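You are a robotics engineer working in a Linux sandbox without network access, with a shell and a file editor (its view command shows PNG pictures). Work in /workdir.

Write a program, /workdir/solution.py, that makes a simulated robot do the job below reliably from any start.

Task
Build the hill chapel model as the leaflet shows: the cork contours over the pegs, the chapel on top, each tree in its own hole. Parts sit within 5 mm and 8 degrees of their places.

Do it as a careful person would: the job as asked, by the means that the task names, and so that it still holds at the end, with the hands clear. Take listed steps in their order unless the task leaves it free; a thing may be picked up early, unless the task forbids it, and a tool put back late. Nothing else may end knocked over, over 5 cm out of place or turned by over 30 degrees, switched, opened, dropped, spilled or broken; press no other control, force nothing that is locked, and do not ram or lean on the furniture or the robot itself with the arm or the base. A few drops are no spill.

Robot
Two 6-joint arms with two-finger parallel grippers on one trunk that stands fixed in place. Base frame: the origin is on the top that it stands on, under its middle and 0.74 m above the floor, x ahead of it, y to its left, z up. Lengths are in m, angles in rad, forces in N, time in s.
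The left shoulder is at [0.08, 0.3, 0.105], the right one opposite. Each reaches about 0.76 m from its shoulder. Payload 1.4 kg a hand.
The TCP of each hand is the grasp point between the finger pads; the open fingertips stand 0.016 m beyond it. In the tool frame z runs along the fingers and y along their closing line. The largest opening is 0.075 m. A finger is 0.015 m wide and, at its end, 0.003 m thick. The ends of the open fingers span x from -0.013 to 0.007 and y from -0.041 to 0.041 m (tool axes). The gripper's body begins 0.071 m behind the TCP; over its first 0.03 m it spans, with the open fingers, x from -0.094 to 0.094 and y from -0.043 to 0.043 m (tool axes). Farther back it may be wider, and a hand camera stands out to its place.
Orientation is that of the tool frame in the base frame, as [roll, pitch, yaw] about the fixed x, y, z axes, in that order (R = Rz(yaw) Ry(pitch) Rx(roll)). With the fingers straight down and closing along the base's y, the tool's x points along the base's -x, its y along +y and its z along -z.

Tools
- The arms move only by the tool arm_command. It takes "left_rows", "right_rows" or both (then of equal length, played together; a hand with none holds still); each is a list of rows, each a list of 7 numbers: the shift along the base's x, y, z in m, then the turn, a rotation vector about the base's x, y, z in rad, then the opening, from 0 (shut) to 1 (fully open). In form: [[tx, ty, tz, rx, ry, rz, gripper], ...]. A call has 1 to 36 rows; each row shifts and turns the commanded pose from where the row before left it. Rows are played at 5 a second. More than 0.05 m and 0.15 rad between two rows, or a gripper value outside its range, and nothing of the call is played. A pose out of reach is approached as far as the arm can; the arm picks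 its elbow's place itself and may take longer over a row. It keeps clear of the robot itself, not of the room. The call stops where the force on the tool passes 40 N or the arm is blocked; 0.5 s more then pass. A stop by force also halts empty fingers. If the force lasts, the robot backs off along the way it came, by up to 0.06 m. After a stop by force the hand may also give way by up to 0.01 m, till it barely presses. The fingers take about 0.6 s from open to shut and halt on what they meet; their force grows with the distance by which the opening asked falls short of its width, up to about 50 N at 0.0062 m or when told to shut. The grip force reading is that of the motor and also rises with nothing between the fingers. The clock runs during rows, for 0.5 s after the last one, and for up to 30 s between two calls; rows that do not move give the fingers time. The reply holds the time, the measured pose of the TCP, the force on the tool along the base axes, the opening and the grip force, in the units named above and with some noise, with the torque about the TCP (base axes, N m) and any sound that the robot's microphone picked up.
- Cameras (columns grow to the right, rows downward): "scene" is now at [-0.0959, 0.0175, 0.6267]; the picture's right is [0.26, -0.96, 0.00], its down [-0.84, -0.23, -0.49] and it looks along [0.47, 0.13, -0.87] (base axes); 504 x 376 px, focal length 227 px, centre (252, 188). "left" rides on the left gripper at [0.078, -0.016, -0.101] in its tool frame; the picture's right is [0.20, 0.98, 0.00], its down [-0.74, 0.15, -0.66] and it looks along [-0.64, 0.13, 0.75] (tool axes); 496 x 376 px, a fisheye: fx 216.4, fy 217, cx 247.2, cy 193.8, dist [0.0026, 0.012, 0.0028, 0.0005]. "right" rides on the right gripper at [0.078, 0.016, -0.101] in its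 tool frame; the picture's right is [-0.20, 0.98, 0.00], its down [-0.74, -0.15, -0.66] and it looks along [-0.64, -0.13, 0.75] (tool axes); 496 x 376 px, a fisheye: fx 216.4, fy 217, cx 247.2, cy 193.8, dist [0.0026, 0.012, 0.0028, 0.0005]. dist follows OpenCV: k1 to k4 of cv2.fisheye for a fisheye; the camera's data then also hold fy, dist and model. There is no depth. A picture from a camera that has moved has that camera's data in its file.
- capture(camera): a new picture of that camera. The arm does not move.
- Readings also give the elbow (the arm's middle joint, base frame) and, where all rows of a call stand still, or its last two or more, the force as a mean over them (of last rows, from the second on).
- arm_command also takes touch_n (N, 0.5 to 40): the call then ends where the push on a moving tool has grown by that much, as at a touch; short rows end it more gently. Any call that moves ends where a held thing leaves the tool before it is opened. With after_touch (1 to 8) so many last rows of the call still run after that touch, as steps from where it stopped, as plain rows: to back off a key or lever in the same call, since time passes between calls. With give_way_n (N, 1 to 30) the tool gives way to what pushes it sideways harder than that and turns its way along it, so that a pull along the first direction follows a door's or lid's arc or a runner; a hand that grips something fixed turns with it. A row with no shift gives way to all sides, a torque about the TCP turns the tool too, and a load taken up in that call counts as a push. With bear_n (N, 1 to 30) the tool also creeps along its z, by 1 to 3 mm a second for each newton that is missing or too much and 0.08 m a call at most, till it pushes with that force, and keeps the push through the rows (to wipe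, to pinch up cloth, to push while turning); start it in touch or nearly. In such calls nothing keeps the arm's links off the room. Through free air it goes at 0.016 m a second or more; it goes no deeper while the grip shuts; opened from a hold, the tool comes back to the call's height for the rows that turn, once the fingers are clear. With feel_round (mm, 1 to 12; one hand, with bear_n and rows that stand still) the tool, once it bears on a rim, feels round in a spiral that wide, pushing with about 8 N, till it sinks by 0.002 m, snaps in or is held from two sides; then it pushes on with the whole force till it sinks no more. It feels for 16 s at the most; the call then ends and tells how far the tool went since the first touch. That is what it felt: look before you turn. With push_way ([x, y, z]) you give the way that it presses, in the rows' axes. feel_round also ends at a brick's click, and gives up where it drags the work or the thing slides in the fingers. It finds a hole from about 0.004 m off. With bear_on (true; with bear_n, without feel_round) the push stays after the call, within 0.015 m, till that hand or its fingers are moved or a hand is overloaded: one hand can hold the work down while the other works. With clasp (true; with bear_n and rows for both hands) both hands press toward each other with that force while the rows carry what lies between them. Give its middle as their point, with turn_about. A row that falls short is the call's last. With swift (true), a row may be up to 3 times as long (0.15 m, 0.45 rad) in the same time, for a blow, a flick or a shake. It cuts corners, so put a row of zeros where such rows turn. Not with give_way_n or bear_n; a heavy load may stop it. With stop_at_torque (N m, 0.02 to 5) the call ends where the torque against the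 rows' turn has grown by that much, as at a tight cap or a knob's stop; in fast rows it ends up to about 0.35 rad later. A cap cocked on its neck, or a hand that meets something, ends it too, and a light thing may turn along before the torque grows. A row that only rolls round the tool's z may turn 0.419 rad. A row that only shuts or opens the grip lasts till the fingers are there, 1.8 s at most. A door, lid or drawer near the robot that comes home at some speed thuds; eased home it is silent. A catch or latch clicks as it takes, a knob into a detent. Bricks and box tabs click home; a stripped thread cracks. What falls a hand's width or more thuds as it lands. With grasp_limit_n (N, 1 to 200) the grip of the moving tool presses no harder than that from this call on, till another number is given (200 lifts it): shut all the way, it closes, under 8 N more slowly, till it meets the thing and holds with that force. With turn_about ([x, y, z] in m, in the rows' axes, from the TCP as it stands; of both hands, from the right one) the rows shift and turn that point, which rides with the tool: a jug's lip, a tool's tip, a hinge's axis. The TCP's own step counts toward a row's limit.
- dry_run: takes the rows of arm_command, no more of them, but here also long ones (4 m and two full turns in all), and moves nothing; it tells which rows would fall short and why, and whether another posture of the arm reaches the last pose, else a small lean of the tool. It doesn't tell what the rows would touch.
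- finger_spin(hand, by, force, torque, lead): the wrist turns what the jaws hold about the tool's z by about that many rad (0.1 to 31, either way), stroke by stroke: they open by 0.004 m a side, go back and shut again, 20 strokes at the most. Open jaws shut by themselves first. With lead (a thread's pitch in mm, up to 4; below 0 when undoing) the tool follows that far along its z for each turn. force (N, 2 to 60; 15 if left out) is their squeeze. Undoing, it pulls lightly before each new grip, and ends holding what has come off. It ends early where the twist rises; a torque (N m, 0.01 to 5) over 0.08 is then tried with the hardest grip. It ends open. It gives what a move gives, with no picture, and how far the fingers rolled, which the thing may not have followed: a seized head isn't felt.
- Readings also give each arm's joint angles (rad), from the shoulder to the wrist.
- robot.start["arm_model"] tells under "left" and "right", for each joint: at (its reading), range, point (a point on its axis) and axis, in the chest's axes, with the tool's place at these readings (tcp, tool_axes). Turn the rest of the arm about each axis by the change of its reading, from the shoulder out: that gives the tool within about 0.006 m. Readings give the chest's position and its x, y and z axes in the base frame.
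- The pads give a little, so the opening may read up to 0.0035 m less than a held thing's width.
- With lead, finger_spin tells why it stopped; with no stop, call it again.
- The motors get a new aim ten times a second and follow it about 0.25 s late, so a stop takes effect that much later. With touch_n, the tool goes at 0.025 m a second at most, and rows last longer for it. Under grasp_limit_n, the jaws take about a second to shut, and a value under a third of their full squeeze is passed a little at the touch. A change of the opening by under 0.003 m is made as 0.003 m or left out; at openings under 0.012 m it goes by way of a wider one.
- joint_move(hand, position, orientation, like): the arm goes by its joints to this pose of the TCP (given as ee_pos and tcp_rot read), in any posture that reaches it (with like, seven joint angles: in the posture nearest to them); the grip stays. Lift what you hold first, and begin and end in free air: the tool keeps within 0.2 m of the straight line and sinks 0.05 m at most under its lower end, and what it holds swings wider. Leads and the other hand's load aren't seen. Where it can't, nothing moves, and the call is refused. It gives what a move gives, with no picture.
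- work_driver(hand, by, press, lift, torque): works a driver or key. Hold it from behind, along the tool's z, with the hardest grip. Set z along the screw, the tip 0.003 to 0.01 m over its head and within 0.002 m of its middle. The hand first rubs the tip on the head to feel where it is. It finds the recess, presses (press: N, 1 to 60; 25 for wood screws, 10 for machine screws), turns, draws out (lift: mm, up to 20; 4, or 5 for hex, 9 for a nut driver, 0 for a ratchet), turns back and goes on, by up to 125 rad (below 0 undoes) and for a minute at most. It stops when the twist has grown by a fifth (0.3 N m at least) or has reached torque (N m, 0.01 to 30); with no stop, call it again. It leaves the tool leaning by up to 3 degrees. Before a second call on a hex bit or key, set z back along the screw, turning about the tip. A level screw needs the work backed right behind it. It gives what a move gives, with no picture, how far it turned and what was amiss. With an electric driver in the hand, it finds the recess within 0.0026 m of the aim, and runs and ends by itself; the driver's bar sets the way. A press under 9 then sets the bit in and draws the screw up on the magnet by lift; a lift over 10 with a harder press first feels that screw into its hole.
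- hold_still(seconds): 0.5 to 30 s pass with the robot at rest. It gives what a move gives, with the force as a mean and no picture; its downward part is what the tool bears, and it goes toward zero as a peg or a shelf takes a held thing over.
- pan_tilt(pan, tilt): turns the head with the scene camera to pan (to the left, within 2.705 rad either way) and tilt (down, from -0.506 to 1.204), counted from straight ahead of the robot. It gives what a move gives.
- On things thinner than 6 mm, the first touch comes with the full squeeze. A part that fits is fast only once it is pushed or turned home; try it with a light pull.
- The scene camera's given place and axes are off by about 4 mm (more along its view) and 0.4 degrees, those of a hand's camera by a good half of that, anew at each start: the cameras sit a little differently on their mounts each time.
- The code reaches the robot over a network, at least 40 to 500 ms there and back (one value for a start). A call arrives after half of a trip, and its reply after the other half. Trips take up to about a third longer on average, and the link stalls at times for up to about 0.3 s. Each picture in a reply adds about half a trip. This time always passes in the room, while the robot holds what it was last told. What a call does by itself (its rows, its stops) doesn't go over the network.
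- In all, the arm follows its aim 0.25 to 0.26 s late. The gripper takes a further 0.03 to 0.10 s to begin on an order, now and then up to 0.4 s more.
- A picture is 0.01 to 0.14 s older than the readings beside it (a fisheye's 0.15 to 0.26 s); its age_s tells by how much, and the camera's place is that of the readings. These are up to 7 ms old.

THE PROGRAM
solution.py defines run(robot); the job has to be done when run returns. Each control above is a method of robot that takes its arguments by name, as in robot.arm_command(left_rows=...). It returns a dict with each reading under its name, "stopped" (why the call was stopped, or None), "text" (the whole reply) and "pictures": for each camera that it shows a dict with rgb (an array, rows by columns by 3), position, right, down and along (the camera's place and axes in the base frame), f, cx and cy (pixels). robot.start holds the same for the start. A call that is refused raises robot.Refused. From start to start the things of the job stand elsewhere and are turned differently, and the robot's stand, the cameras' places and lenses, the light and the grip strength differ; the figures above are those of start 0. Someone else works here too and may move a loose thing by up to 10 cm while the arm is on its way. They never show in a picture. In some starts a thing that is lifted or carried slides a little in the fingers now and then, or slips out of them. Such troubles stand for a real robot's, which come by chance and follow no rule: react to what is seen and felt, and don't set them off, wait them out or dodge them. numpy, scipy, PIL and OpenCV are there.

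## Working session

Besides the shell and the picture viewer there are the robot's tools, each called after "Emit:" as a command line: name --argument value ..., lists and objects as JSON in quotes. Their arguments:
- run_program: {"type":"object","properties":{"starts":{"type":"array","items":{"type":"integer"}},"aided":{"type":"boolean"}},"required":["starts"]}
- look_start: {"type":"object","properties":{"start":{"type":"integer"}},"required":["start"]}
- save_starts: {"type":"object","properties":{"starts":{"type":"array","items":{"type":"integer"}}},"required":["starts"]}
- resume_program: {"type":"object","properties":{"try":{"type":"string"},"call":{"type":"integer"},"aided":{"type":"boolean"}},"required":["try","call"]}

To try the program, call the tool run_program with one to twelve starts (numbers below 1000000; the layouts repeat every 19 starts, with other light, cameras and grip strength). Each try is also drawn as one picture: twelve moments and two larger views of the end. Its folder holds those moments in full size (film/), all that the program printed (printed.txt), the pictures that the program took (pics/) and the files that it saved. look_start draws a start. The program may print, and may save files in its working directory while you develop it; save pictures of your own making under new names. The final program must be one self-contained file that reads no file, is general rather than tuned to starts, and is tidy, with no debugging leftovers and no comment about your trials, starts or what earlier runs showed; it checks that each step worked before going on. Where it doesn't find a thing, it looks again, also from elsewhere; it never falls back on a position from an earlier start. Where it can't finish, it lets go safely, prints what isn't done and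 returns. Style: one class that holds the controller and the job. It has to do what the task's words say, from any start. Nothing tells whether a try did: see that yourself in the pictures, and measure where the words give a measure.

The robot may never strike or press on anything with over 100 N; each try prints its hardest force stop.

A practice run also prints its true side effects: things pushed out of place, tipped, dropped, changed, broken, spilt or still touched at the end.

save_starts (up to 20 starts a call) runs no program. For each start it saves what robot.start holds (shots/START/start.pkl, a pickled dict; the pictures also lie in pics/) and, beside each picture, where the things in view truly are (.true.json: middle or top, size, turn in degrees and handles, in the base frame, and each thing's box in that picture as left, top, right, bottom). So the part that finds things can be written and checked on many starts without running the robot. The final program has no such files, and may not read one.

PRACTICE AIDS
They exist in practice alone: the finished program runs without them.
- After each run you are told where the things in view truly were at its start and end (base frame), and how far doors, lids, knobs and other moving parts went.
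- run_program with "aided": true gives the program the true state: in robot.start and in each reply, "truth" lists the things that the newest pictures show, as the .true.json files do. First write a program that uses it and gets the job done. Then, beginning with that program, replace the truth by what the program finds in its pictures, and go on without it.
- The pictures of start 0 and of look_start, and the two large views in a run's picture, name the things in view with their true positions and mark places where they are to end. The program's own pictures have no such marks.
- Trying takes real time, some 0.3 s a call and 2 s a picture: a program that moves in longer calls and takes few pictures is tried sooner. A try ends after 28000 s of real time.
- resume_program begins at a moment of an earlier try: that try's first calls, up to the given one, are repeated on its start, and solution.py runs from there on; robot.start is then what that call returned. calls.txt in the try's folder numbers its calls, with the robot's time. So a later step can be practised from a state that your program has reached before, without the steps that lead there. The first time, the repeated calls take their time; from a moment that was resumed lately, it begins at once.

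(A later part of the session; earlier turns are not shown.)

```bash
cd /workdir/src; wc -l *.py; cat mk.sh; cat a_geom.py b_see.py
```

```text
   285 a_geom.py
   280 b_see.py
   106 c_parts.py
   219 d_class.py
   117 dbg.py
   155 e_move.py
   137 e_plan.py
     5 ed.py
    25 ev.py
   280 f_job.py
    13 m.py
     7 t1.py
    32 t10.py
    16 t11.py
    14 t12.py
    21 t2.py
     9 t3.py
    20 t4.py
     7 t5.py
    27 t6.py
    14 t7.py
    23 t8.py
    26 t9.py
    65 t_fake.py
    11 t_scene.py
    85 tools.py
    24 x1.py
    10 x2.py
    26 x3.py
  2059 total
#!/bin/bash
cd /workdir/src; cat [a-f]_*.py dbg.py $1 > /workdir/solution.py; python3 -m py_compile /workdir/solution.py
"""Build the hill chapel model: contours over the pegs, the chapel on top, trees in their holes.

The edges of modelled shapes are matched in every picture, and one Kalman filter turns them into the
poses of all things and the errors of the arms and cameras. Each part is then planned, picked, lined
up by sight, pushed home and checked. Lengths are in m, angles in rad; poses are 4 x 4 matrices.
"""
from itertools import permutations, product
from types import SimpleNamespace as Record

import cv2
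import numpy as np
from scipy.spatial import ConvexHull
from scipy.spatial.transform import Rotation

# ---------------------------------------------------------------------------------- rigid motions

X, Y, Z = np.eye(3)
norm = np.linalg.norm


def pose(rotation=np.eye(3), position=(0, 0, 0)):
    T = np.zeros(np.broadcast_shapes(np.shape(rotation)[:-2], np.shape(position)[:-1]) + (4, 4))
    T[..., :3, :3], T[..., :3, 3], T[..., 3, 3] = rotation, position, 1
    return T


def shift(x=0.0, y=0.0, z=0.0):
    return pose(position=np.stack(np.broadcast_arrays(x, y, z), -1))


def skew(v):
    return np.cross(np.eye(3), v)


def spin(axis, angle):
    """Turn(s) about a unit axis through the origin."""
    angle, K = np.asarray(angle, float)[..., None, None], skew(axis)
    return pose(np.eye(3) + np.sin(angle) * K + (1 - np.cos(angle)) * (K @ K))


def inverse(T):
    back = np.swapaxes(T[..., :3, :3], -1, -2)
    return pose(back, -(back @ T[..., :3, 3:])[..., 0])


def apply(T, points):
    return points @ np.swapaxes(T[..., :3, :3], -1, -2) + T[..., None, :3, 3]


def nudged(T, step):
    """T shifted by step[:3] and turned about its own origin by the rotation vector step[3:6]."""
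    return pose(cv2.Rodrigues(np.asarray(step[3:6], float))[0] @ T[:3, :3], T[:3, 3] + step[:3])


def between(A, B):
    """The step with which nudged takes A to B."""
    return np.r_[B[:3, 3] - A[:3, 3], Rotation.from_matrix(B[:3, :3] @ A[:3, :3].T).as_rotvec()]


def lever(axes, point):
    """Turns a step along the given axes about a point into a twist about the base's origin."""
    return np.block([[axes, skew(point) @ axes], [np.zeros((3, 3)), axes]])


# ------------------------------------------------------------------------------------------- arms

SIDES = {"left": 1, "right": -1}
JOINTS = [((0, 0, 0), Z), ((0.02, 0, 0.105), Y), ((0, 0, 0.264), Y), ((0.245, 0, 0.06), Y),
          ((0.074, 0, 0), Z), ((0, 0, 0), X)]
FLANGE = spin(Y, np.pi / 2) @ shift(0.044, 0, 0.1663)
LOWEST = np.array([-1.9, -0.35, 0.45, -1.52, -1.52, -2.04])
HIGHEST = np.array([1.9, 2.04, 3.04, 1.52, 1.52, 2.04])
MASSES = [(1, (0, 0, 0.132), 1.47), (2, (0.12, 0, 0.03), 0.98), (3, (0, 0, 0), 0.47),
          (4, (0, 0, 0), 0.4), (6, (-0.04, 0, -0.09), 0.7)]
FINGERS_DOWN = pose(np.diag([-1.0, 1.0, -1.0]))
FULL_OPENING = 0.075


def links(q):
    """Poses of the six links and of the tool in the frame of the arm's foot."""
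    T, frames = np.eye(4), []
    for (offset, axis), angle in zip(JOINTS, np.moveaxis(q - [0, 0, np.pi / 2, 0, 0, 0], -1, 0)):
        T = T @ shift(*offset) @ spin(axis, angle)
        frames.append(T)
    return np.stack(frames + [T @ FLANGE], -3)


def joint_angles(T):
    """Joint angles for tool poses in the foot's frame; too far a pose gives too straight an elbow."""
    wrist = T @ inverse(FLANGE)
    x, y, z = np.moveaxis(wrist[..., :3, 3], -1, 0)
    yaw = np.arctan2(y, x)
    M = spin(Z, -yaw) @ wrist
    pitch = np.arctan2(-M[..., 2, 0], M[..., 0, 0])
    out, up = np.hypot(x, y) - 0.02 - 0.074 * np.cos(pitch), z - 0.105 + 0.074 * np.sin(pitch)
    upper, fore, kink = 0.264, np.hypot(0.245, 0.06), np.arctan2(0.06, 0.245)
    bend = np.arccos(np.clip((out ** 2 + up ** 2 - upper ** 2 - fore ** 2) / (2 * upper * fore), -1, 1))
    shoulder = np.arctan2(out, up) - np.arctan2(fore * np.sin(bend), upper + fore * np.cos(bend))
    elbow = bend + kink
    return np.stack([yaw, shoulder, elbow, pitch - shoulder - elbow + np.pi / 2,
                     np.arcsin(np.clip(M[..., 1, 0], -1, 1)), np.arctan2(-M[..., 1, 2], M[..., 1, 1])], -1)


def leeway(q):
    """How far the joint nearest to its limit is from it."""
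    return np.minimum(q - LOWEST, HIGHEST - q).min(-1)


def joint_twists(frames):
    axes = np.array([T[:3, :3] @ axis for T, (_, axis) in zip(frames, JOINTS)])
    return np.hstack([np.cross(frames[:6, :3, 3], axes), axes]).T


def gravity_torques(q):
    frames = links(q)
    twists, torques = joint_twists(frames), np.zeros(6)
    for link, centre, mass in MASSES:
        rise = twists[2] + np.cross(twists[3:].T, apply(frames[link], np.array([centre])))[:, 2]
        torques[:link + 1] += 9.81 * mass * rise[:link + 1]
    return torques


def friction_lags(q):
    """How far each joint stays behind its aim; it grows with the load."""
    return np.array([4, 2, 4, 7, 6, 5.5]) / 1000 + 0.0013 * abs(gravity_torques(q))


# ----------------------------------------------------------------------------------------- shapes

# Colours of upward faces beside the table's: ln(red / green), ln(blue / green), ln(green).
COLOURS = {"table": (0, 0, 0), "felt": (-0.01, -0.36, 0), "wood": (0.37, -0.62, 0.15),
           "cork": (0.37, -0.54, 0.35), "white": (0.14, -0.19, 0.65), "stone": (0.13, -0.17, 0.5),
           "slate": (0.1, -0.1, -0.25), "copper": (-0.28, -0.23, 0.2), "spruce": (-0.18, -0.42, -0.35),
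           "birch": (0.33, -1.05, 0.25), "bark": (0.3, -0.4, -0.4), "dark": (0.1, -0.12, -0.45),
           "grey": (0.1, -0.12, -0.1), "paper": (0.14, -0.17, 0.85), "floor": (0.13, -0.17, 0.1)}


def oblong(width, depth, z, x=0.0, y=0.0):
    return np.array([(-1, -1, 0), (1, -1, 0), (1, 1, 0), (-1, 1, 0)]) * (width / 2, depth / 2, 0) + (x, y, z)


def circle(radius, z, x=0.0, y=0.0, corners=16):
    angles = np.linspace(0, 2 * np.pi, corners, endpoint=False)
    return np.c_[x + radius * np.cos(angles), y + radius * np.sin(angles), np.full(corners, z)]


def along(starts, ends, counts):
    """So many evenly spread points on each segment, and the segment of each."""
    segment = np.repeat(np.arange(len(starts)), counts)
    share = (np.arange(len(segment)) - np.repeat(np.cumsum(counts) - counts, counts) + 0.5) / counts[segment]
    return starts[segment] + (ends - starts)[segment] * share[:, None], segment


def loft(rings, colour="dark", holes=(), smooth=False):
    """A convex piece that is spanned by rings of corners, less its holes."""
    rings = np.array(rings, float)
    corners = rings.reshape(-1, 3)
    planes = ConvexHull(corners).equations
    planes = planes[np.unique(planes.round(5), axis=0, return_index=True)[1]]
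    starts, ends = [corners], [np.roll(rings, -1, 1).reshape(-1, 3)]
    if rings.shape[1] == 4:
        starts.append(rings[:-1].reshape(-1, 3))
        ends.append(rings[1:].reshape(-1, 3))
    middle = (corners.min(0) + corners.max(0)) / 2
    return Record(rings=rings, planes=planes, walls=planes[abs(planes[:, 2]) < 0.9], colour=colour,
                  holes=holes, smooth=smooth, starts=np.vstack(starts), ends=np.vstack(ends),
                  middle=middle, radius=norm(corners - middle, axis=1).max())


def box(xs, ys, zs, colour="dark"):
    return loft([oblong(np.ptp(xs), np.ptp(ys), z, np.mean(xs), np.mean(ys)) for z in zs], colour)


def moved(piece, T):
    return loft(apply(T, piece.rings), piece.colour, [moved(hole, T) for hole in piece.holes], piece.smooth)


def peg(width, depth, bottom, top, x=0.0, taper=0.0028):
    return loft([oblong(width, depth, bottom, x), oblong(width, depth, top - taper, x),
                 oblong(width - 0.0032, depth - 0.0032, top, x)], "wood")


def shape(*pieces, slack=0.00025):
    """A rigid set of pieces. slack: how far its true edges may lie from these; None: don't match them."""
    corners = np.vstack([piece.rings.reshape(-1, 3) for piece in pieces])
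    middle = (corners.min(0) + corners.max(0)) / 2
    radius = norm(corners - middle, axis=1).max()
    edged = [part for piece in pieces for part in (piece, *piece.holes)]
    starts, ends = np.vstack([p.starts for p in edged]), np.vstack([p.ends for p in edged])
    counts = norm(ends - starts, axis=1) // np.clip(radius / 12, 0.004, 0.012)
    dots = np.vstack([corners, along(starts, ends, counts.astype(int))[0]])
    return Record(pieces=pieces, corners=corners, dots=dots, middle=middle, radius=radius, slack=slack)


LAYER, BOARD_TOP, PEG_TOP = 0.01, 0.03, 0.092
SQUARE_PEG, WIDE_PEG, WINDOW = -0.0225, 0.0255, (0.027, 0.032)
TREE_HOLES = {"largest": [("spruce", 0.139, -0.0248), ("birch", 0.0486, -0.0857)],
              "large": [("spruce", 0.1124, 0.0126), ("spruce", 0.0881, -0.0502), ("birch", -0.0183, -0.0614)]}
RACK_ROW = {"spruce 1": -0.094, "birch 1": -0.047, "spruce 2": 0.0, "spruce 3": 0.047, "birch 2": 0.094}
# Each outline is an ellipse (middle, size) whose radius is scaled by a Fourier series (in 1/1000).
OUTLINES = {
    "largest": ((0.04, -0.02), (0.221, 0.148), (1011.6, -21.4, 26.5, -4.2, 1.5, 26, 37.2, -8.8, 0.9, 20.8, -10.1, 0, 1.8)),
    "large": ((0.033, -0.013), (0.193, 0.124), (1023.1, -36, 16.9, -2.1, 2.2, 19.3, 29.8, -22.7, -1.2, 18.3, -8.4, -1.2, 1.3)),
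    "medium": ((0.023, -0.007), (0.165, 0.1), (1033.5, -17.7, 0.9, -2.2, 0.7, 14.7, 22.9, -35.4, -0.9, 14.3, -6.2, -0.4, 0.4)),
    "small": ((0.016, -0.003), (0.14, 0.078), (1053, -6.6, 0.6, -0.6, 0.1, 10.2, 15.5, -47, 0.1, 10.2, -4.5, 0.3, 0.3)),
    "smallest": ((0.013, 0.0), (0.12, 0.054), (1053.4, -25.4, 0.7, 1.3, 0.3, 2.8, 7.8, -56.4, -0.4, 8.7, -2.8, -0.2, 0.4))}


def contour_shape(name):
    middle, size, series = OUTLINES[name]
    angles = np.linspace(0, 2 * np.pi, 48, endpoint=False)
    waves = [np.ones(48)] + [wave(k * angles) for k in range(1, 7) for wave in (np.cos, np.sin)]
    outline = middle + np.c_[np.cos(angles), np.sin(angles)] * size * (np.dot(series, waves) / 2000)[:, None]
    cuts = [(0.0108, 0.0108, SQUARE_PEG), (0.0168, 0.0108, WIDE_PEG)] + [(*WINDOW, 0)] * (name != "smallest")
    holes = [loft([oblong(width, depth, z, x) for z in (0, LAYER)]) for width, depth, x in cuts]
    holes += [loft([circle(0.0028, z, x, y, 10) for z in (0, LAYER)]) for _, x, y in TREE_HOLES.get(name, [])]
    return shape(loft([np.c_[outline, np.full(48, z)] for z in (0, LAYER)], "cork", holes))


def tree_shape(kind, heights, radii):
    """Heights and radii of the crown in mm."""
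    crown = [circle(radius / 990, z / 1000) for z, radius in zip(heights, radii)]
    trunk = [circle(0.0025, z) for z in (0, heights[0] / 2000, heights[0] / 1000 + 0.001)]
    return shape(loft(crown, kind, smooth=True), loft(trunk, "bark", smooth=True))


def finger_shape(side):
    """Sections in mm: z, x of the back, x of the front, thickness."""
    sections = [(16, -4, 6, 2.9), (8, -11.8, 6.7, 3.9), (-2, -19.9, 6.6, 5.7), (-12, -26.3, 6.7, 7.4),
                (-24, -37, 6.8, 12.2), (-36, -52, 6.7, 17.4), (-48, -75, 7, 26), (-60, -94, 7, 26)]
    rings = np.array([[(back, 0, z), (front, 0, z), (front, side * thick, z), (back, side * thick * 0.8, z)]
                      for z, back, front, thick in sections]) / 1000
    return shape(loft(rings[:4]), loft(rings[3:6]), loft(rings[5:]), slack=0.0008)


def hand_shape(side):
    sides = (-0.016 * side - 0.017, -0.016 * side + 0.017)
    camera = [[(x, y, z) for x, z in ((0.091, -0.091), (0.105, -0.108), (0.08, -0.131), (0.066, -0.113))] for y in sides]
    return shape(box((-0.094, 0.008), (-0.044, 0.044), (-0.1, -0.06)), box((-0.08, -0.008), (-0.036, 0.036), (-0.2, -0.1)),
                 loft(camera), box((-0.01, 0.08), sides, (-0.145, -0.118)), slack=None)


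SHAPES = {name: contour_shape(name) for name in OUTLINES}
SHAPES.update(
    baseboard=shape(loft([oblong(0.25, 0.176, z, 0.0378, -0.0182) for z in (0, BOARD_TOP)], "felt"),
                    peg(0.01, 0.01, BOARD_TOP, PEG_TOP, SQUARE_PEG), peg(0.016, 0.01, BOARD_TOP, PEG_TOP, WIDE_PEG)),
    nave=shape(loft([oblong(0.065, 0.034, z) for z in (0, 0.026)], "stone"),
               loft([oblong(0.065, 0.034, 0.026), oblong(0.065, 0.0001, 0.044)], "slate")),
    tower=shape(loft([oblong(0.028, 0.028, z) for z in (0, 0.058)], "white"), peg(0.01, 0.01, 0.058, 0.066, taper=0.0015)),
    spire=shape(loft([oblong(0.028, 0.028, 0), oblong(0.028, 0.028, 0.0109), oblong(0.0017, 0.0017, 0.05)], "copper")),
    spruce=tree_shape("spruce", (23.8, 25.4, 28.5, 32.9, 42, 52, 58, 64.3), (4, 9.9, 10.05, 10.15, 7.85, 5.2, 3.25, 1.1)),
    birch=tree_shape("birch", (23.2, 24.8, 28, 33.6, 39.8, 44.4, 48, 50), (3.9, 8.9, 10.5, 11, 10.9, 9.3, 7, 3.4)),
    rack=shape(box((-0.1104, 0.1104), (-0.013, 0.013), (0, 0.02), "grey")),
    leaflet=shape(loft([oblong(0.424, 0.19, 0, 0, -0.003), oblong(0.424, 0.002, 0.265, 0, 0.052)], "paper"), slack=0.004))
FINGERS = {side: finger_shape(side) for side in (1, -1)}
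HANDS = {side: hand_shape(side) for side in (1, -1)}
LINK_SHAPES = [shape(box((-0.042, 0.058), (-0.045, 0.045), (0, 0.14)), slack=None),
               shape(box((-0.035, 0.035), (-0.04, 0.04), (0, 0.2)), box((-0.042, 0.042), (-0.052, 0.052), (0.17, 0.31)), slack=None),
               shape(box((0, 0.28), (-0.036, 0.036), (0.02, 0.095)), slack=None),
               shape(box((0, 0.105), (-0.036, 0.036), (-0.04, 0.07)), slack=None)]
STAND = shape(loft([circle(0.05, 0), circle(0.05, 0.02)]), loft([oblong(0.046, 0.046, 0), oblong(0.04, 0.04, 0.5, -0.11)]),
              *[box((0.02, 0.1), (y - 0.105, y + 0.105), (0, 0.004)) for y in (-0.3, 0.3)], slack=None)


def distance(body, points):
    """A lower bound of how far points in a shape's frame lie outside it."""
    nearest = np.full(points.shape[:-1], np.inf)
    for piece in body.pieces:
        outside = (points @ piece.planes[:, :3].T + piece.planes[:, 3]).max(-1)
        for hole in piece.holes:
            outside = np.maximum(outside, -(points @ hole.walls[:, :3].T + hole.walls[:, 3]).max(-1))
        nearest = np.minimum(nearest, outside)
    return nearest


def gap(a, poses_a, b, poses_b, enough):
    """The gap between two shapes for each pair of their poses, up to enough."""
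    relative = inverse(poses_b) @ poses_a
    gaps = np.full(len(relative), enough)
    near = np.flatnonzero(distance(b, apply(relative, a.middle[None])[:, 0]) < a.radius + enough)
    for one, other, T in ((a, b, relative[near]), (b, a, inverse(relative[near]))) if len(near) else ():
        dots = apply(T, one.dots)
        close = ((dots > other.corners.min(0) - enough) & (dots < other.corners.max(0) + enough)).all(-1)
< truncated lines 317-337 >
...[data["f"], data.get("fy", data["f"])]), centre=np.array([data["cx"], data["cy"]]),
                  fisheye=np.array(data["dist"]) if data.get("model") == "fisheye" else None, blockers=[])


def bulge(pic, angle):
    return np.polyval(np.r_[pic.fisheye[::-1], 1], angle ** 2)


def project(pic, points):
    P = (points - pic.T[:3, 3]) @ pic.T[:3, :3]
    if pic.fisheye is None:
        return P[..., :2] / np.maximum(P[..., 2:], 1e-3) * pic.focal + pic.centre
    radius = np.hypot(P[..., 0], P[..., 1]) + 1e-12
    angle = np.arctan2(radius, P[..., 2])
    return P[..., :2] * (angle * bulge(pic, angle) / radius)[..., None] * pic.focal + pic.centre


def rays(pic, pixels):
    flat = (pixels - pic.centre) / pic.focal
    radius = norm(flat, axis=-1, keepdims=True) + 1e-12
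    angle = np.arctan(radius) if pic.fisheye is None else radius
    for _ in range(0 if pic.fisheye is None else 5):
        angle = radius / bulge(pic, angle)
    return np.concatenate([flat * np.sin(angle) / radius, np.cos(angle)], -1) @ pic.T[:3, :3].T


def in_frame(pic, pixels):
    inside = ((pixels > 3) & (pixels < np.array(pic.rgb.shape[1::-1]) - 4)).all(-1)
    return inside if pic.fisheye is None else inside & (norm(pixels - pic.centre, axis=-1) < 236)


def lookup(image, pixels, how=cv2.INTER_CUBIC):
    return cv2.remap(image, pixels.astype(np.float32), None, how, borderMode=cv2.BORDER_REPLICATE)


def crossing(piece, origin, directions):
    """Where rays enter and leave a convex piece, and through which planes."""
    slopes = directions @ piece.planes[:, :3].T
    slopes[abs(slopes) < 1e-9] = 1e-9
    hits = -(piece.planes[:, :3] @ origin + piece.planes[:, 3]) / slopes
    enter, leave = np.where(slopes < 0, hits, -np.inf), np.where(slopes > 0, hits, np.inf)
    return enter.max(1), leave.min(1), enter.argmax(1), leave.argmin(1)


def cast(solids, eye, directions):
    """Depth and colour of the first solid that each ray meets (infinite and the table's for none)."""
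    depth, colour = np.full(len(directions), np.inf), np.tile(PAINT["table"], (len(directions), 1))
    for solid in solids:
        axes = solid.T[:3, :3]
        origin, local = (eye - solid.T[:3, 3]) @ axes, directions @ axes
        for piece in solid.shape.pieces:
            toward = piece.middle - origin
            ahead = local @ toward
            near = np.flatnonzero((toward @ toward - ahead ** 2 < piece.radius ** 2) & (ahead > -piece.radius))
            if not len(near):
                continue
            enter, leave, face, _ = crossing(piece, origin, local[near])
            shade = 0.62 + 0.38 * np.maximum(piece.planes[face, :3] @ axes[2], 0)
            for hole in piece.holes:
                hit = np.flatnonzero(enter < leave)
                into, out_of = crossing(hole, origin, local[near[hit]])[:2]
                through = (into <= enter[hit] + 1e-5) & (enter[hit] < out_of)
                enter[hit[through]], shade[hit[through]] = out_of[through], 0.4
            first = (enter < leave) & (enter > 0.012) & (enter < depth[near])
            depth[near[first]] = enter[first]
            colour[near[first]] = PAINT[piece.colour] * shade[first, None]
    return depth, colour


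def outline_segments(piece, eye):
    """The edges of a piece; of a round one, its silhouette as seen from eye."""
    if not piece.smooth:
        return piece.starts, piece.ends
    corners, ahead = piece.rings.reshape(-1, 3), piece.middle - eye
    flat = (corners - eye) / ((corners - eye) @ ahead)[:, None] @ np.linalg.svd(ahead[None])[2][1:].T
    rim = corners[cv2.convexHull(flat.astype(np.float32), returnPoints=False).ravel()]
    return rim, np.roll(rim, -1, 0)


def expected_edges(pic, targets, blockers):
    """Points on the edges that the targets should show, with the change of colour across each."""
    eye, solids, starts, ends, owners = pic.T[:3, 3], targets + blockers, [], [], []
    for number, solid in enumerate(targets):
        local_eye = apply(inverse(solid.T), eye[None])[0]
        for part in [part for piece in solid.shape.pieces for part in (piece, *piece.holes)]:
            a, b = outline_segments(part, local_eye)
            starts.append(apply(solid.T, a))
            ends.append(apply(solid.T, b))
            owners += [number] * len(a)
    starts, ends = np.vstack(starts), np.vstack(ends)
    lengths = norm(project(pic, starts) - project(pic, ends), axis=1)
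    points, segment = along(starts, ends, np.clip(lengths // 3 + (lengths > 1), 0, 60).astype(int))
    pixels, ranges = project(pic, points), norm(points - eye, axis=1)
    keep = np.flatnonzero(in_frame(pic, pixels))
    keep = keep[cast(solids, eye, (points - eye)[keep] / ranges[keep, None])[0] > ranges[keep] - 0.0012]
    points, segment, pixels, ranges = points[keep], segment[keep], pixels[keep], ranges[keep]
    motion = np.stack([project(pic, points + 1e-6 * axis) - pixels for axis in (X, Y, Z)], -1) * 1e6
    across = (motion @ (ends - starts)[segment, :, None])[:, ::-1, 0] * (-1, 1)
    across /= norm(across, axis=1, keepdims=True) + 1e-12
    beside = pixels + np.array([-2, -0.6, 0.6, 2])[:, None, None] * across
    colours = cast(solids, eye, rays(pic, beside.reshape(-1, 2)))[1].reshape(4, -1, 3) @ CONTRAST.T
    before, step, after = np.diff(colours, axis=0)
    strength, owner = norm(step, axis=1), np.array(owners, int)[segment]
    clean = (strength > 7) & (norm(before, axis=1) + norm(after, axis=1) < 0.6 * strength)
    slope = (across[:, None] @ motion)[:, 0]
    slack = np.array([solid.shape.slack for solid in targets])[owner]
    edges = dict(pixel=pixels, across=across, step=step, strength=strength, owner=owner,
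                 twist=np.c_[slope, np.cross(points, slope)], noise=np.hypot(0.35, slack * pic.focal[0] / ranges))
    return Record(**{key: values[clean] for key, values in edges.items()})


def seen_edges(pic, edges, reach):
    """How many pixels across from each expected edge point a like edge lies, and how clear it is."""
    if not len(reach):
        return np.zeros(0), np.zeros(0)
    offsets, row = np.arange(-reach.max() - 1.5, reach.max() + 1.6, 0.5), np.arange(len(reach))
    lines = edges.pixel[:, None] + offsets[:, None] * edges.across[:, None]
    sideways = edges.across[:, None, ::-1] * (1, -1)
    light = np.maximum(sum(lookup(pic.light, lines + k * sideways) for k in (-1, 0, 1)) / 3, 1e-4)
    profile = 255 * light ** (1 / GAMMA) @ CONTRAST.T
    steps, offsets = profile[:, 4:] - profile[:, :-4], offsets[2:-2]
    likeness = (steps @ edges.step[:, :, None])[..., 0] / edges.strength[:, None]
    quality = np.maximum(likeness, 0) ** 2 / (norm(steps, axis=2) + 1e-6)
    away = offsets[1:-1] / reach[:, None]
    peaks = (likeness[:, 1:-1] >= likeness[:, :-2]) & (likeness[:, 1:-1] > likeness[:, 2:]) & (abs(away) <= 1)
    votes = peaks * np.minimum(quality[:, 1:-1], 0.8 * edges.strength[:, None]) * np.exp(-0.5 * away ** 2)
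    best = votes.argmax(1) + 1
    quality = quality[row, best] * (votes.max(1) > 0)
    # Blur is symmetric in linear light, so the edge's place is refined there.
    steps = light[:, 4:] - light[:, :-4]
    rise = (steps @ (steps[row, best] / light[row, best + 2])[:, :, None])[..., 0]
    for _ in range(2):
        uphill = 1 * (rise[row, best + 1] > rise[row, best]) - (rise[row, best - 1] > rise[row, best])
        best = np.clip(best + uphill, 1, len(offsets) - 2)
    a, b, c = rise[row, best - 1], rise[row, best], rise[row, best + 1]
    found = offsets[best] + np.clip(0.25 * (a - c) / np.minimum(a - 2 * b + c, -1e-9), -0.5, 0.5)
    return found, np.minimum(quality / 12, 1) * (quality > np.maximum(2.5, 0.15 * edges.strength))


def robust_step(rows, errors, clarity, noise, reach, prior, start):
    """A Kalman step that ignores outliers; rows and errors were taken at the offset start.

    Gives the pull (prior @ pull is the new offset), the information and the errors that remain."""
    errors, step = errors + rows @ start, start
    for share in np.geomspace(0.5, 0.12, 6):
        outlier = (errors - rows @ step) / np.maximum(1.5 * noise, share * reach)
        weights = clarity / ((1 + outlier ** 2) * np.maximum(noise, reach / 6)) ** 2
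        information = rows.T @ (rows * weights[:, None])
        pull = np.linalg.solve(np.eye(len(prior)) + information @ prior, rows.T @ (weights * errors))
        step = prior @ pull
    return pull, information, errors - rows @ step


def agreement(edges, errors, clarity, count):
    """For each of count owners, how many of its edge points were found and how many were expected."""
    weight = np.minimum(edges.strength / 20, 1)
    found = (clarity > 0) & (abs(errors) < np.minimum(2 * edges.noise, 3))
    return np.bincount(edges.owner, weight * found, count), np.bincount(edges.owner, weight, count)


def fit_alone(body, T, sigmas, pics):
    """Fit one shape to pictures with known cameras: its pose and its edge points found and expected."""
    start, prior = T, np.diag(np.square(sigmas))
    for span in (2.0, 1.2, 0.7, 0.35, 0):
        parts = []
        for pic in pics:
            edges = expected_edges(pic, [Record(shape=body, T=T)], pic.blockers)
            rows = edges.twist @ lever(np.eye(3), T[:3, 3])
            reach = np.clip(span * norm(rows * sigmas, axis=1), 2, 24)
            edges.noise += 0.2
            parts.append((rows, *seen_edges(pic, edges, reach), edges.noise, reach, edges.strength, edges.owner))
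        rows, errors, clarity, noise, reach, strength, owner = map(np.concatenate, zip(*parts))
        pull, _, errors = robust_step(rows, errors, clarity, noise, reach, prior, between(start, T))
        T = nudged(start, prior @ pull)
    found, expected = agreement(Record(strength=strength, noise=noise, owner=owner), errors, clarity, 1)
    return T, found[0], expected[0]


# ---------------------------------------------------------------------------------- finding things

CELL = 0.004
GRID = np.stack(np.meshgrid(np.arange(0, 1.0, CELL), np.arange(-0.7, 0.9, CELL), indexing="ij"), -1)


def prepare_search(pic, known):
    """Note where a picture shows none of the known solids, and how its colours differ from the table's."""
    pixels = np.stack(np.meshgrid(*map(np.arange, pic.rgb.shape[1::-1])), -1)[::2, ::2]
    eye, directions = pic.T[:3, 3], rays(pic, pixels)
    free = np.isinf(cast(known, eye, directions.reshape(-1, 3))[0]).reshape(pixels.shape[:2]) & in_frame(pic, pixels)
    pic.free = cv2.erode(np.float32(free), np.ones((3, 3)))
    red, green, blue = np.log(cv2.GaussianBlur(pic.rgb, (0, 0), 0.7) + 2).transpose(2, 0, 1)
    tones = np.stack([red - green, blue - green, green], -1)
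    floor = eye + directions * (eye[2] / np.maximum(-directions[..., 2:], 1e-3))
    near = free & (norm(floor - (0.35, 0.1, 0), axis=-1) < 0.5)
    bare = tones[::2, ::2][near if near.sum() > 200 else in_frame(pic, pixels)]
    blueness = bare[:, 1] - bare[:, 0]
    pic.tones = tones - np.median(bare[blueness >= np.percentile(blueness, 60)], 0)


def colour_maps(pics, colour, grid, z):
    """How far the pictures show a colour, and how far the table's, at the grid's points at height z."""
    def odds(tones, name):
        mean = np.array(COLOURS[name]) - (0, 0, 0.15 * (name != "table"))
        return np.exp(-0.5 * (((tones - mean) / np.r_[0.045 + 0.2 * abs(mean[:2]), 0.4]) ** 2).sum(-1))

    points, total, weights = np.dstack([grid, np.full(grid.shape[:2], z)]), 0, 1e-6
    for pic in pics:
        pixels, ranges = project(pic, points), norm(points - pic.T[:3, 3], axis=-1)
        tones = lookup(pic.tones, pixels, cv2.INTER_LINEAR)
        weight = in_frame(pic, pixels) * lookup(pic.free, pixels / 2, cv2.INTER_NEAREST) / ranges ** 2
        both = np.array([odds(tones, colour), odds(tones, "table")])
        total, weights = total + weight * both / (both.sum(0) + 0.03), weights + weight
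    return np.float32(total / weights)


def table_cells(pics):
    """The cells of the grid that lie on the table, and those of them that are seen to be bare."""
    bare = cv2.erode(np.uint8(colour_maps(pics, "floor", GRID, 0)[1] > 0.6), np.ones((5, 5)))
    _, patches, sizes, _ = cv2.connectedComponentsWithStats(bare)
    bare &= sizes[patches, cv2.CC_STAT_AREA] > 0.03 * bare.sum()
    cells = np.argwhere(bare)[:, ::-1].astype(np.int32)
    outline = cv2.fillConvexPoly(np.zeros_like(bare), cv2.convexHull(cells), 1) if len(cells) else bare + 1
    return [cv2.dilate(mask, np.ones((5, 5))) > 0 for mask in (outline, bare)]


def cells_at(points):
    """The index of the grid's cells under points."""
    cells = np.clip(np.round((points[..., :2] - GRID[0, 0]) / CELL).astype(int), 0, np.array(GRID.shape[:2]) - 1)
    return cells[..., 0], cells[..., 1]


def likely_poses(body, rest, turns, pics, allowed, count):
    """The poses (rest, turned and shifted to allowed cells) whose level sections match the colours best."""
    crop = tuple(slice(max(cells.min() - int(body.radius / CELL), 0), cells.max() + int(body.radius / CELL))
                 for cells in np.nonzero(allowed))
    grid, allowed = GRID[crop], allowed[crop]
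    heights = apply(rest, body.corners)[:, 2]
    size = int((norm(apply(rest, body.corners)[:, :2], axis=1).max() + 0.016) / CELL)
    cells = np.stack(np.meshgrid(*[np.arange(-size, size + 1) * CELL] * 2, indexing="ij"), -1)
    shares = (0.9,) if np.ptp(heights) < 0.015 else (0.02, 0.08) if np.ptp(heights) > 0.2 else (0.15, 0.28, 0.45, 0.6)
    sections = []
    for z in heights.min() + np.ptp(heights) * np.array(shares):
        points = apply(inverse(rest), np.dstack([cells, np.full(cells.shape[:2], z)]))
        for colour in {piece.colour for piece in body.pieces} - {"wood", "bark"}:
            outside = distance(Record(pieces=[p for p in body.pieces if p.colour == colour]), points)
            inside, ring = outside < 0.0005, (outside > 0.002) & (outside < 0.012)
            if inside.sum() > 6:
                kernel = (inside / inside.sum() - ring / ring.sum()).astype(np.float32)
                sections.append((np.subtract(*colour_maps(pics, colour, grid, z)), kernel))
    peaks = []
    for yaw in turns:
        warp = cv2.getRotationMatrix2D((size, size), np.degrees(yaw), 1)
        score = sum(cv2.filter2D(colours, -1, cv2.warpAffine(kernel, warp, kernel.shape), borderType=cv2.BORDER_CONSTANT)
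                    for colours, kernel in sections) / len(sections)
        for cell in np.argwhere(allowed & (score > 0.2) & (score == cv2.dilate(score, np.ones((9, 9))))):
            peaks.append((score[tuple(cell)], *grid[tuple(cell)], yaw))
    chosen = []
    for _, x, y, yaw in sorted(peaks, reverse=True):
        rivals = [other for u, v, other in chosen if np.hypot(x - u, y - v) < 0.6 * body.radius]
        if len(chosen) < count and len(rivals) < 3 and all(np.cos(yaw - other) < 0.93 for other in rivals):
            chosen.append((x, y, yaw))
    return [shift(x, y) @ spin(Z, yaw) @ rest for x, y, yaw in chosen]
```

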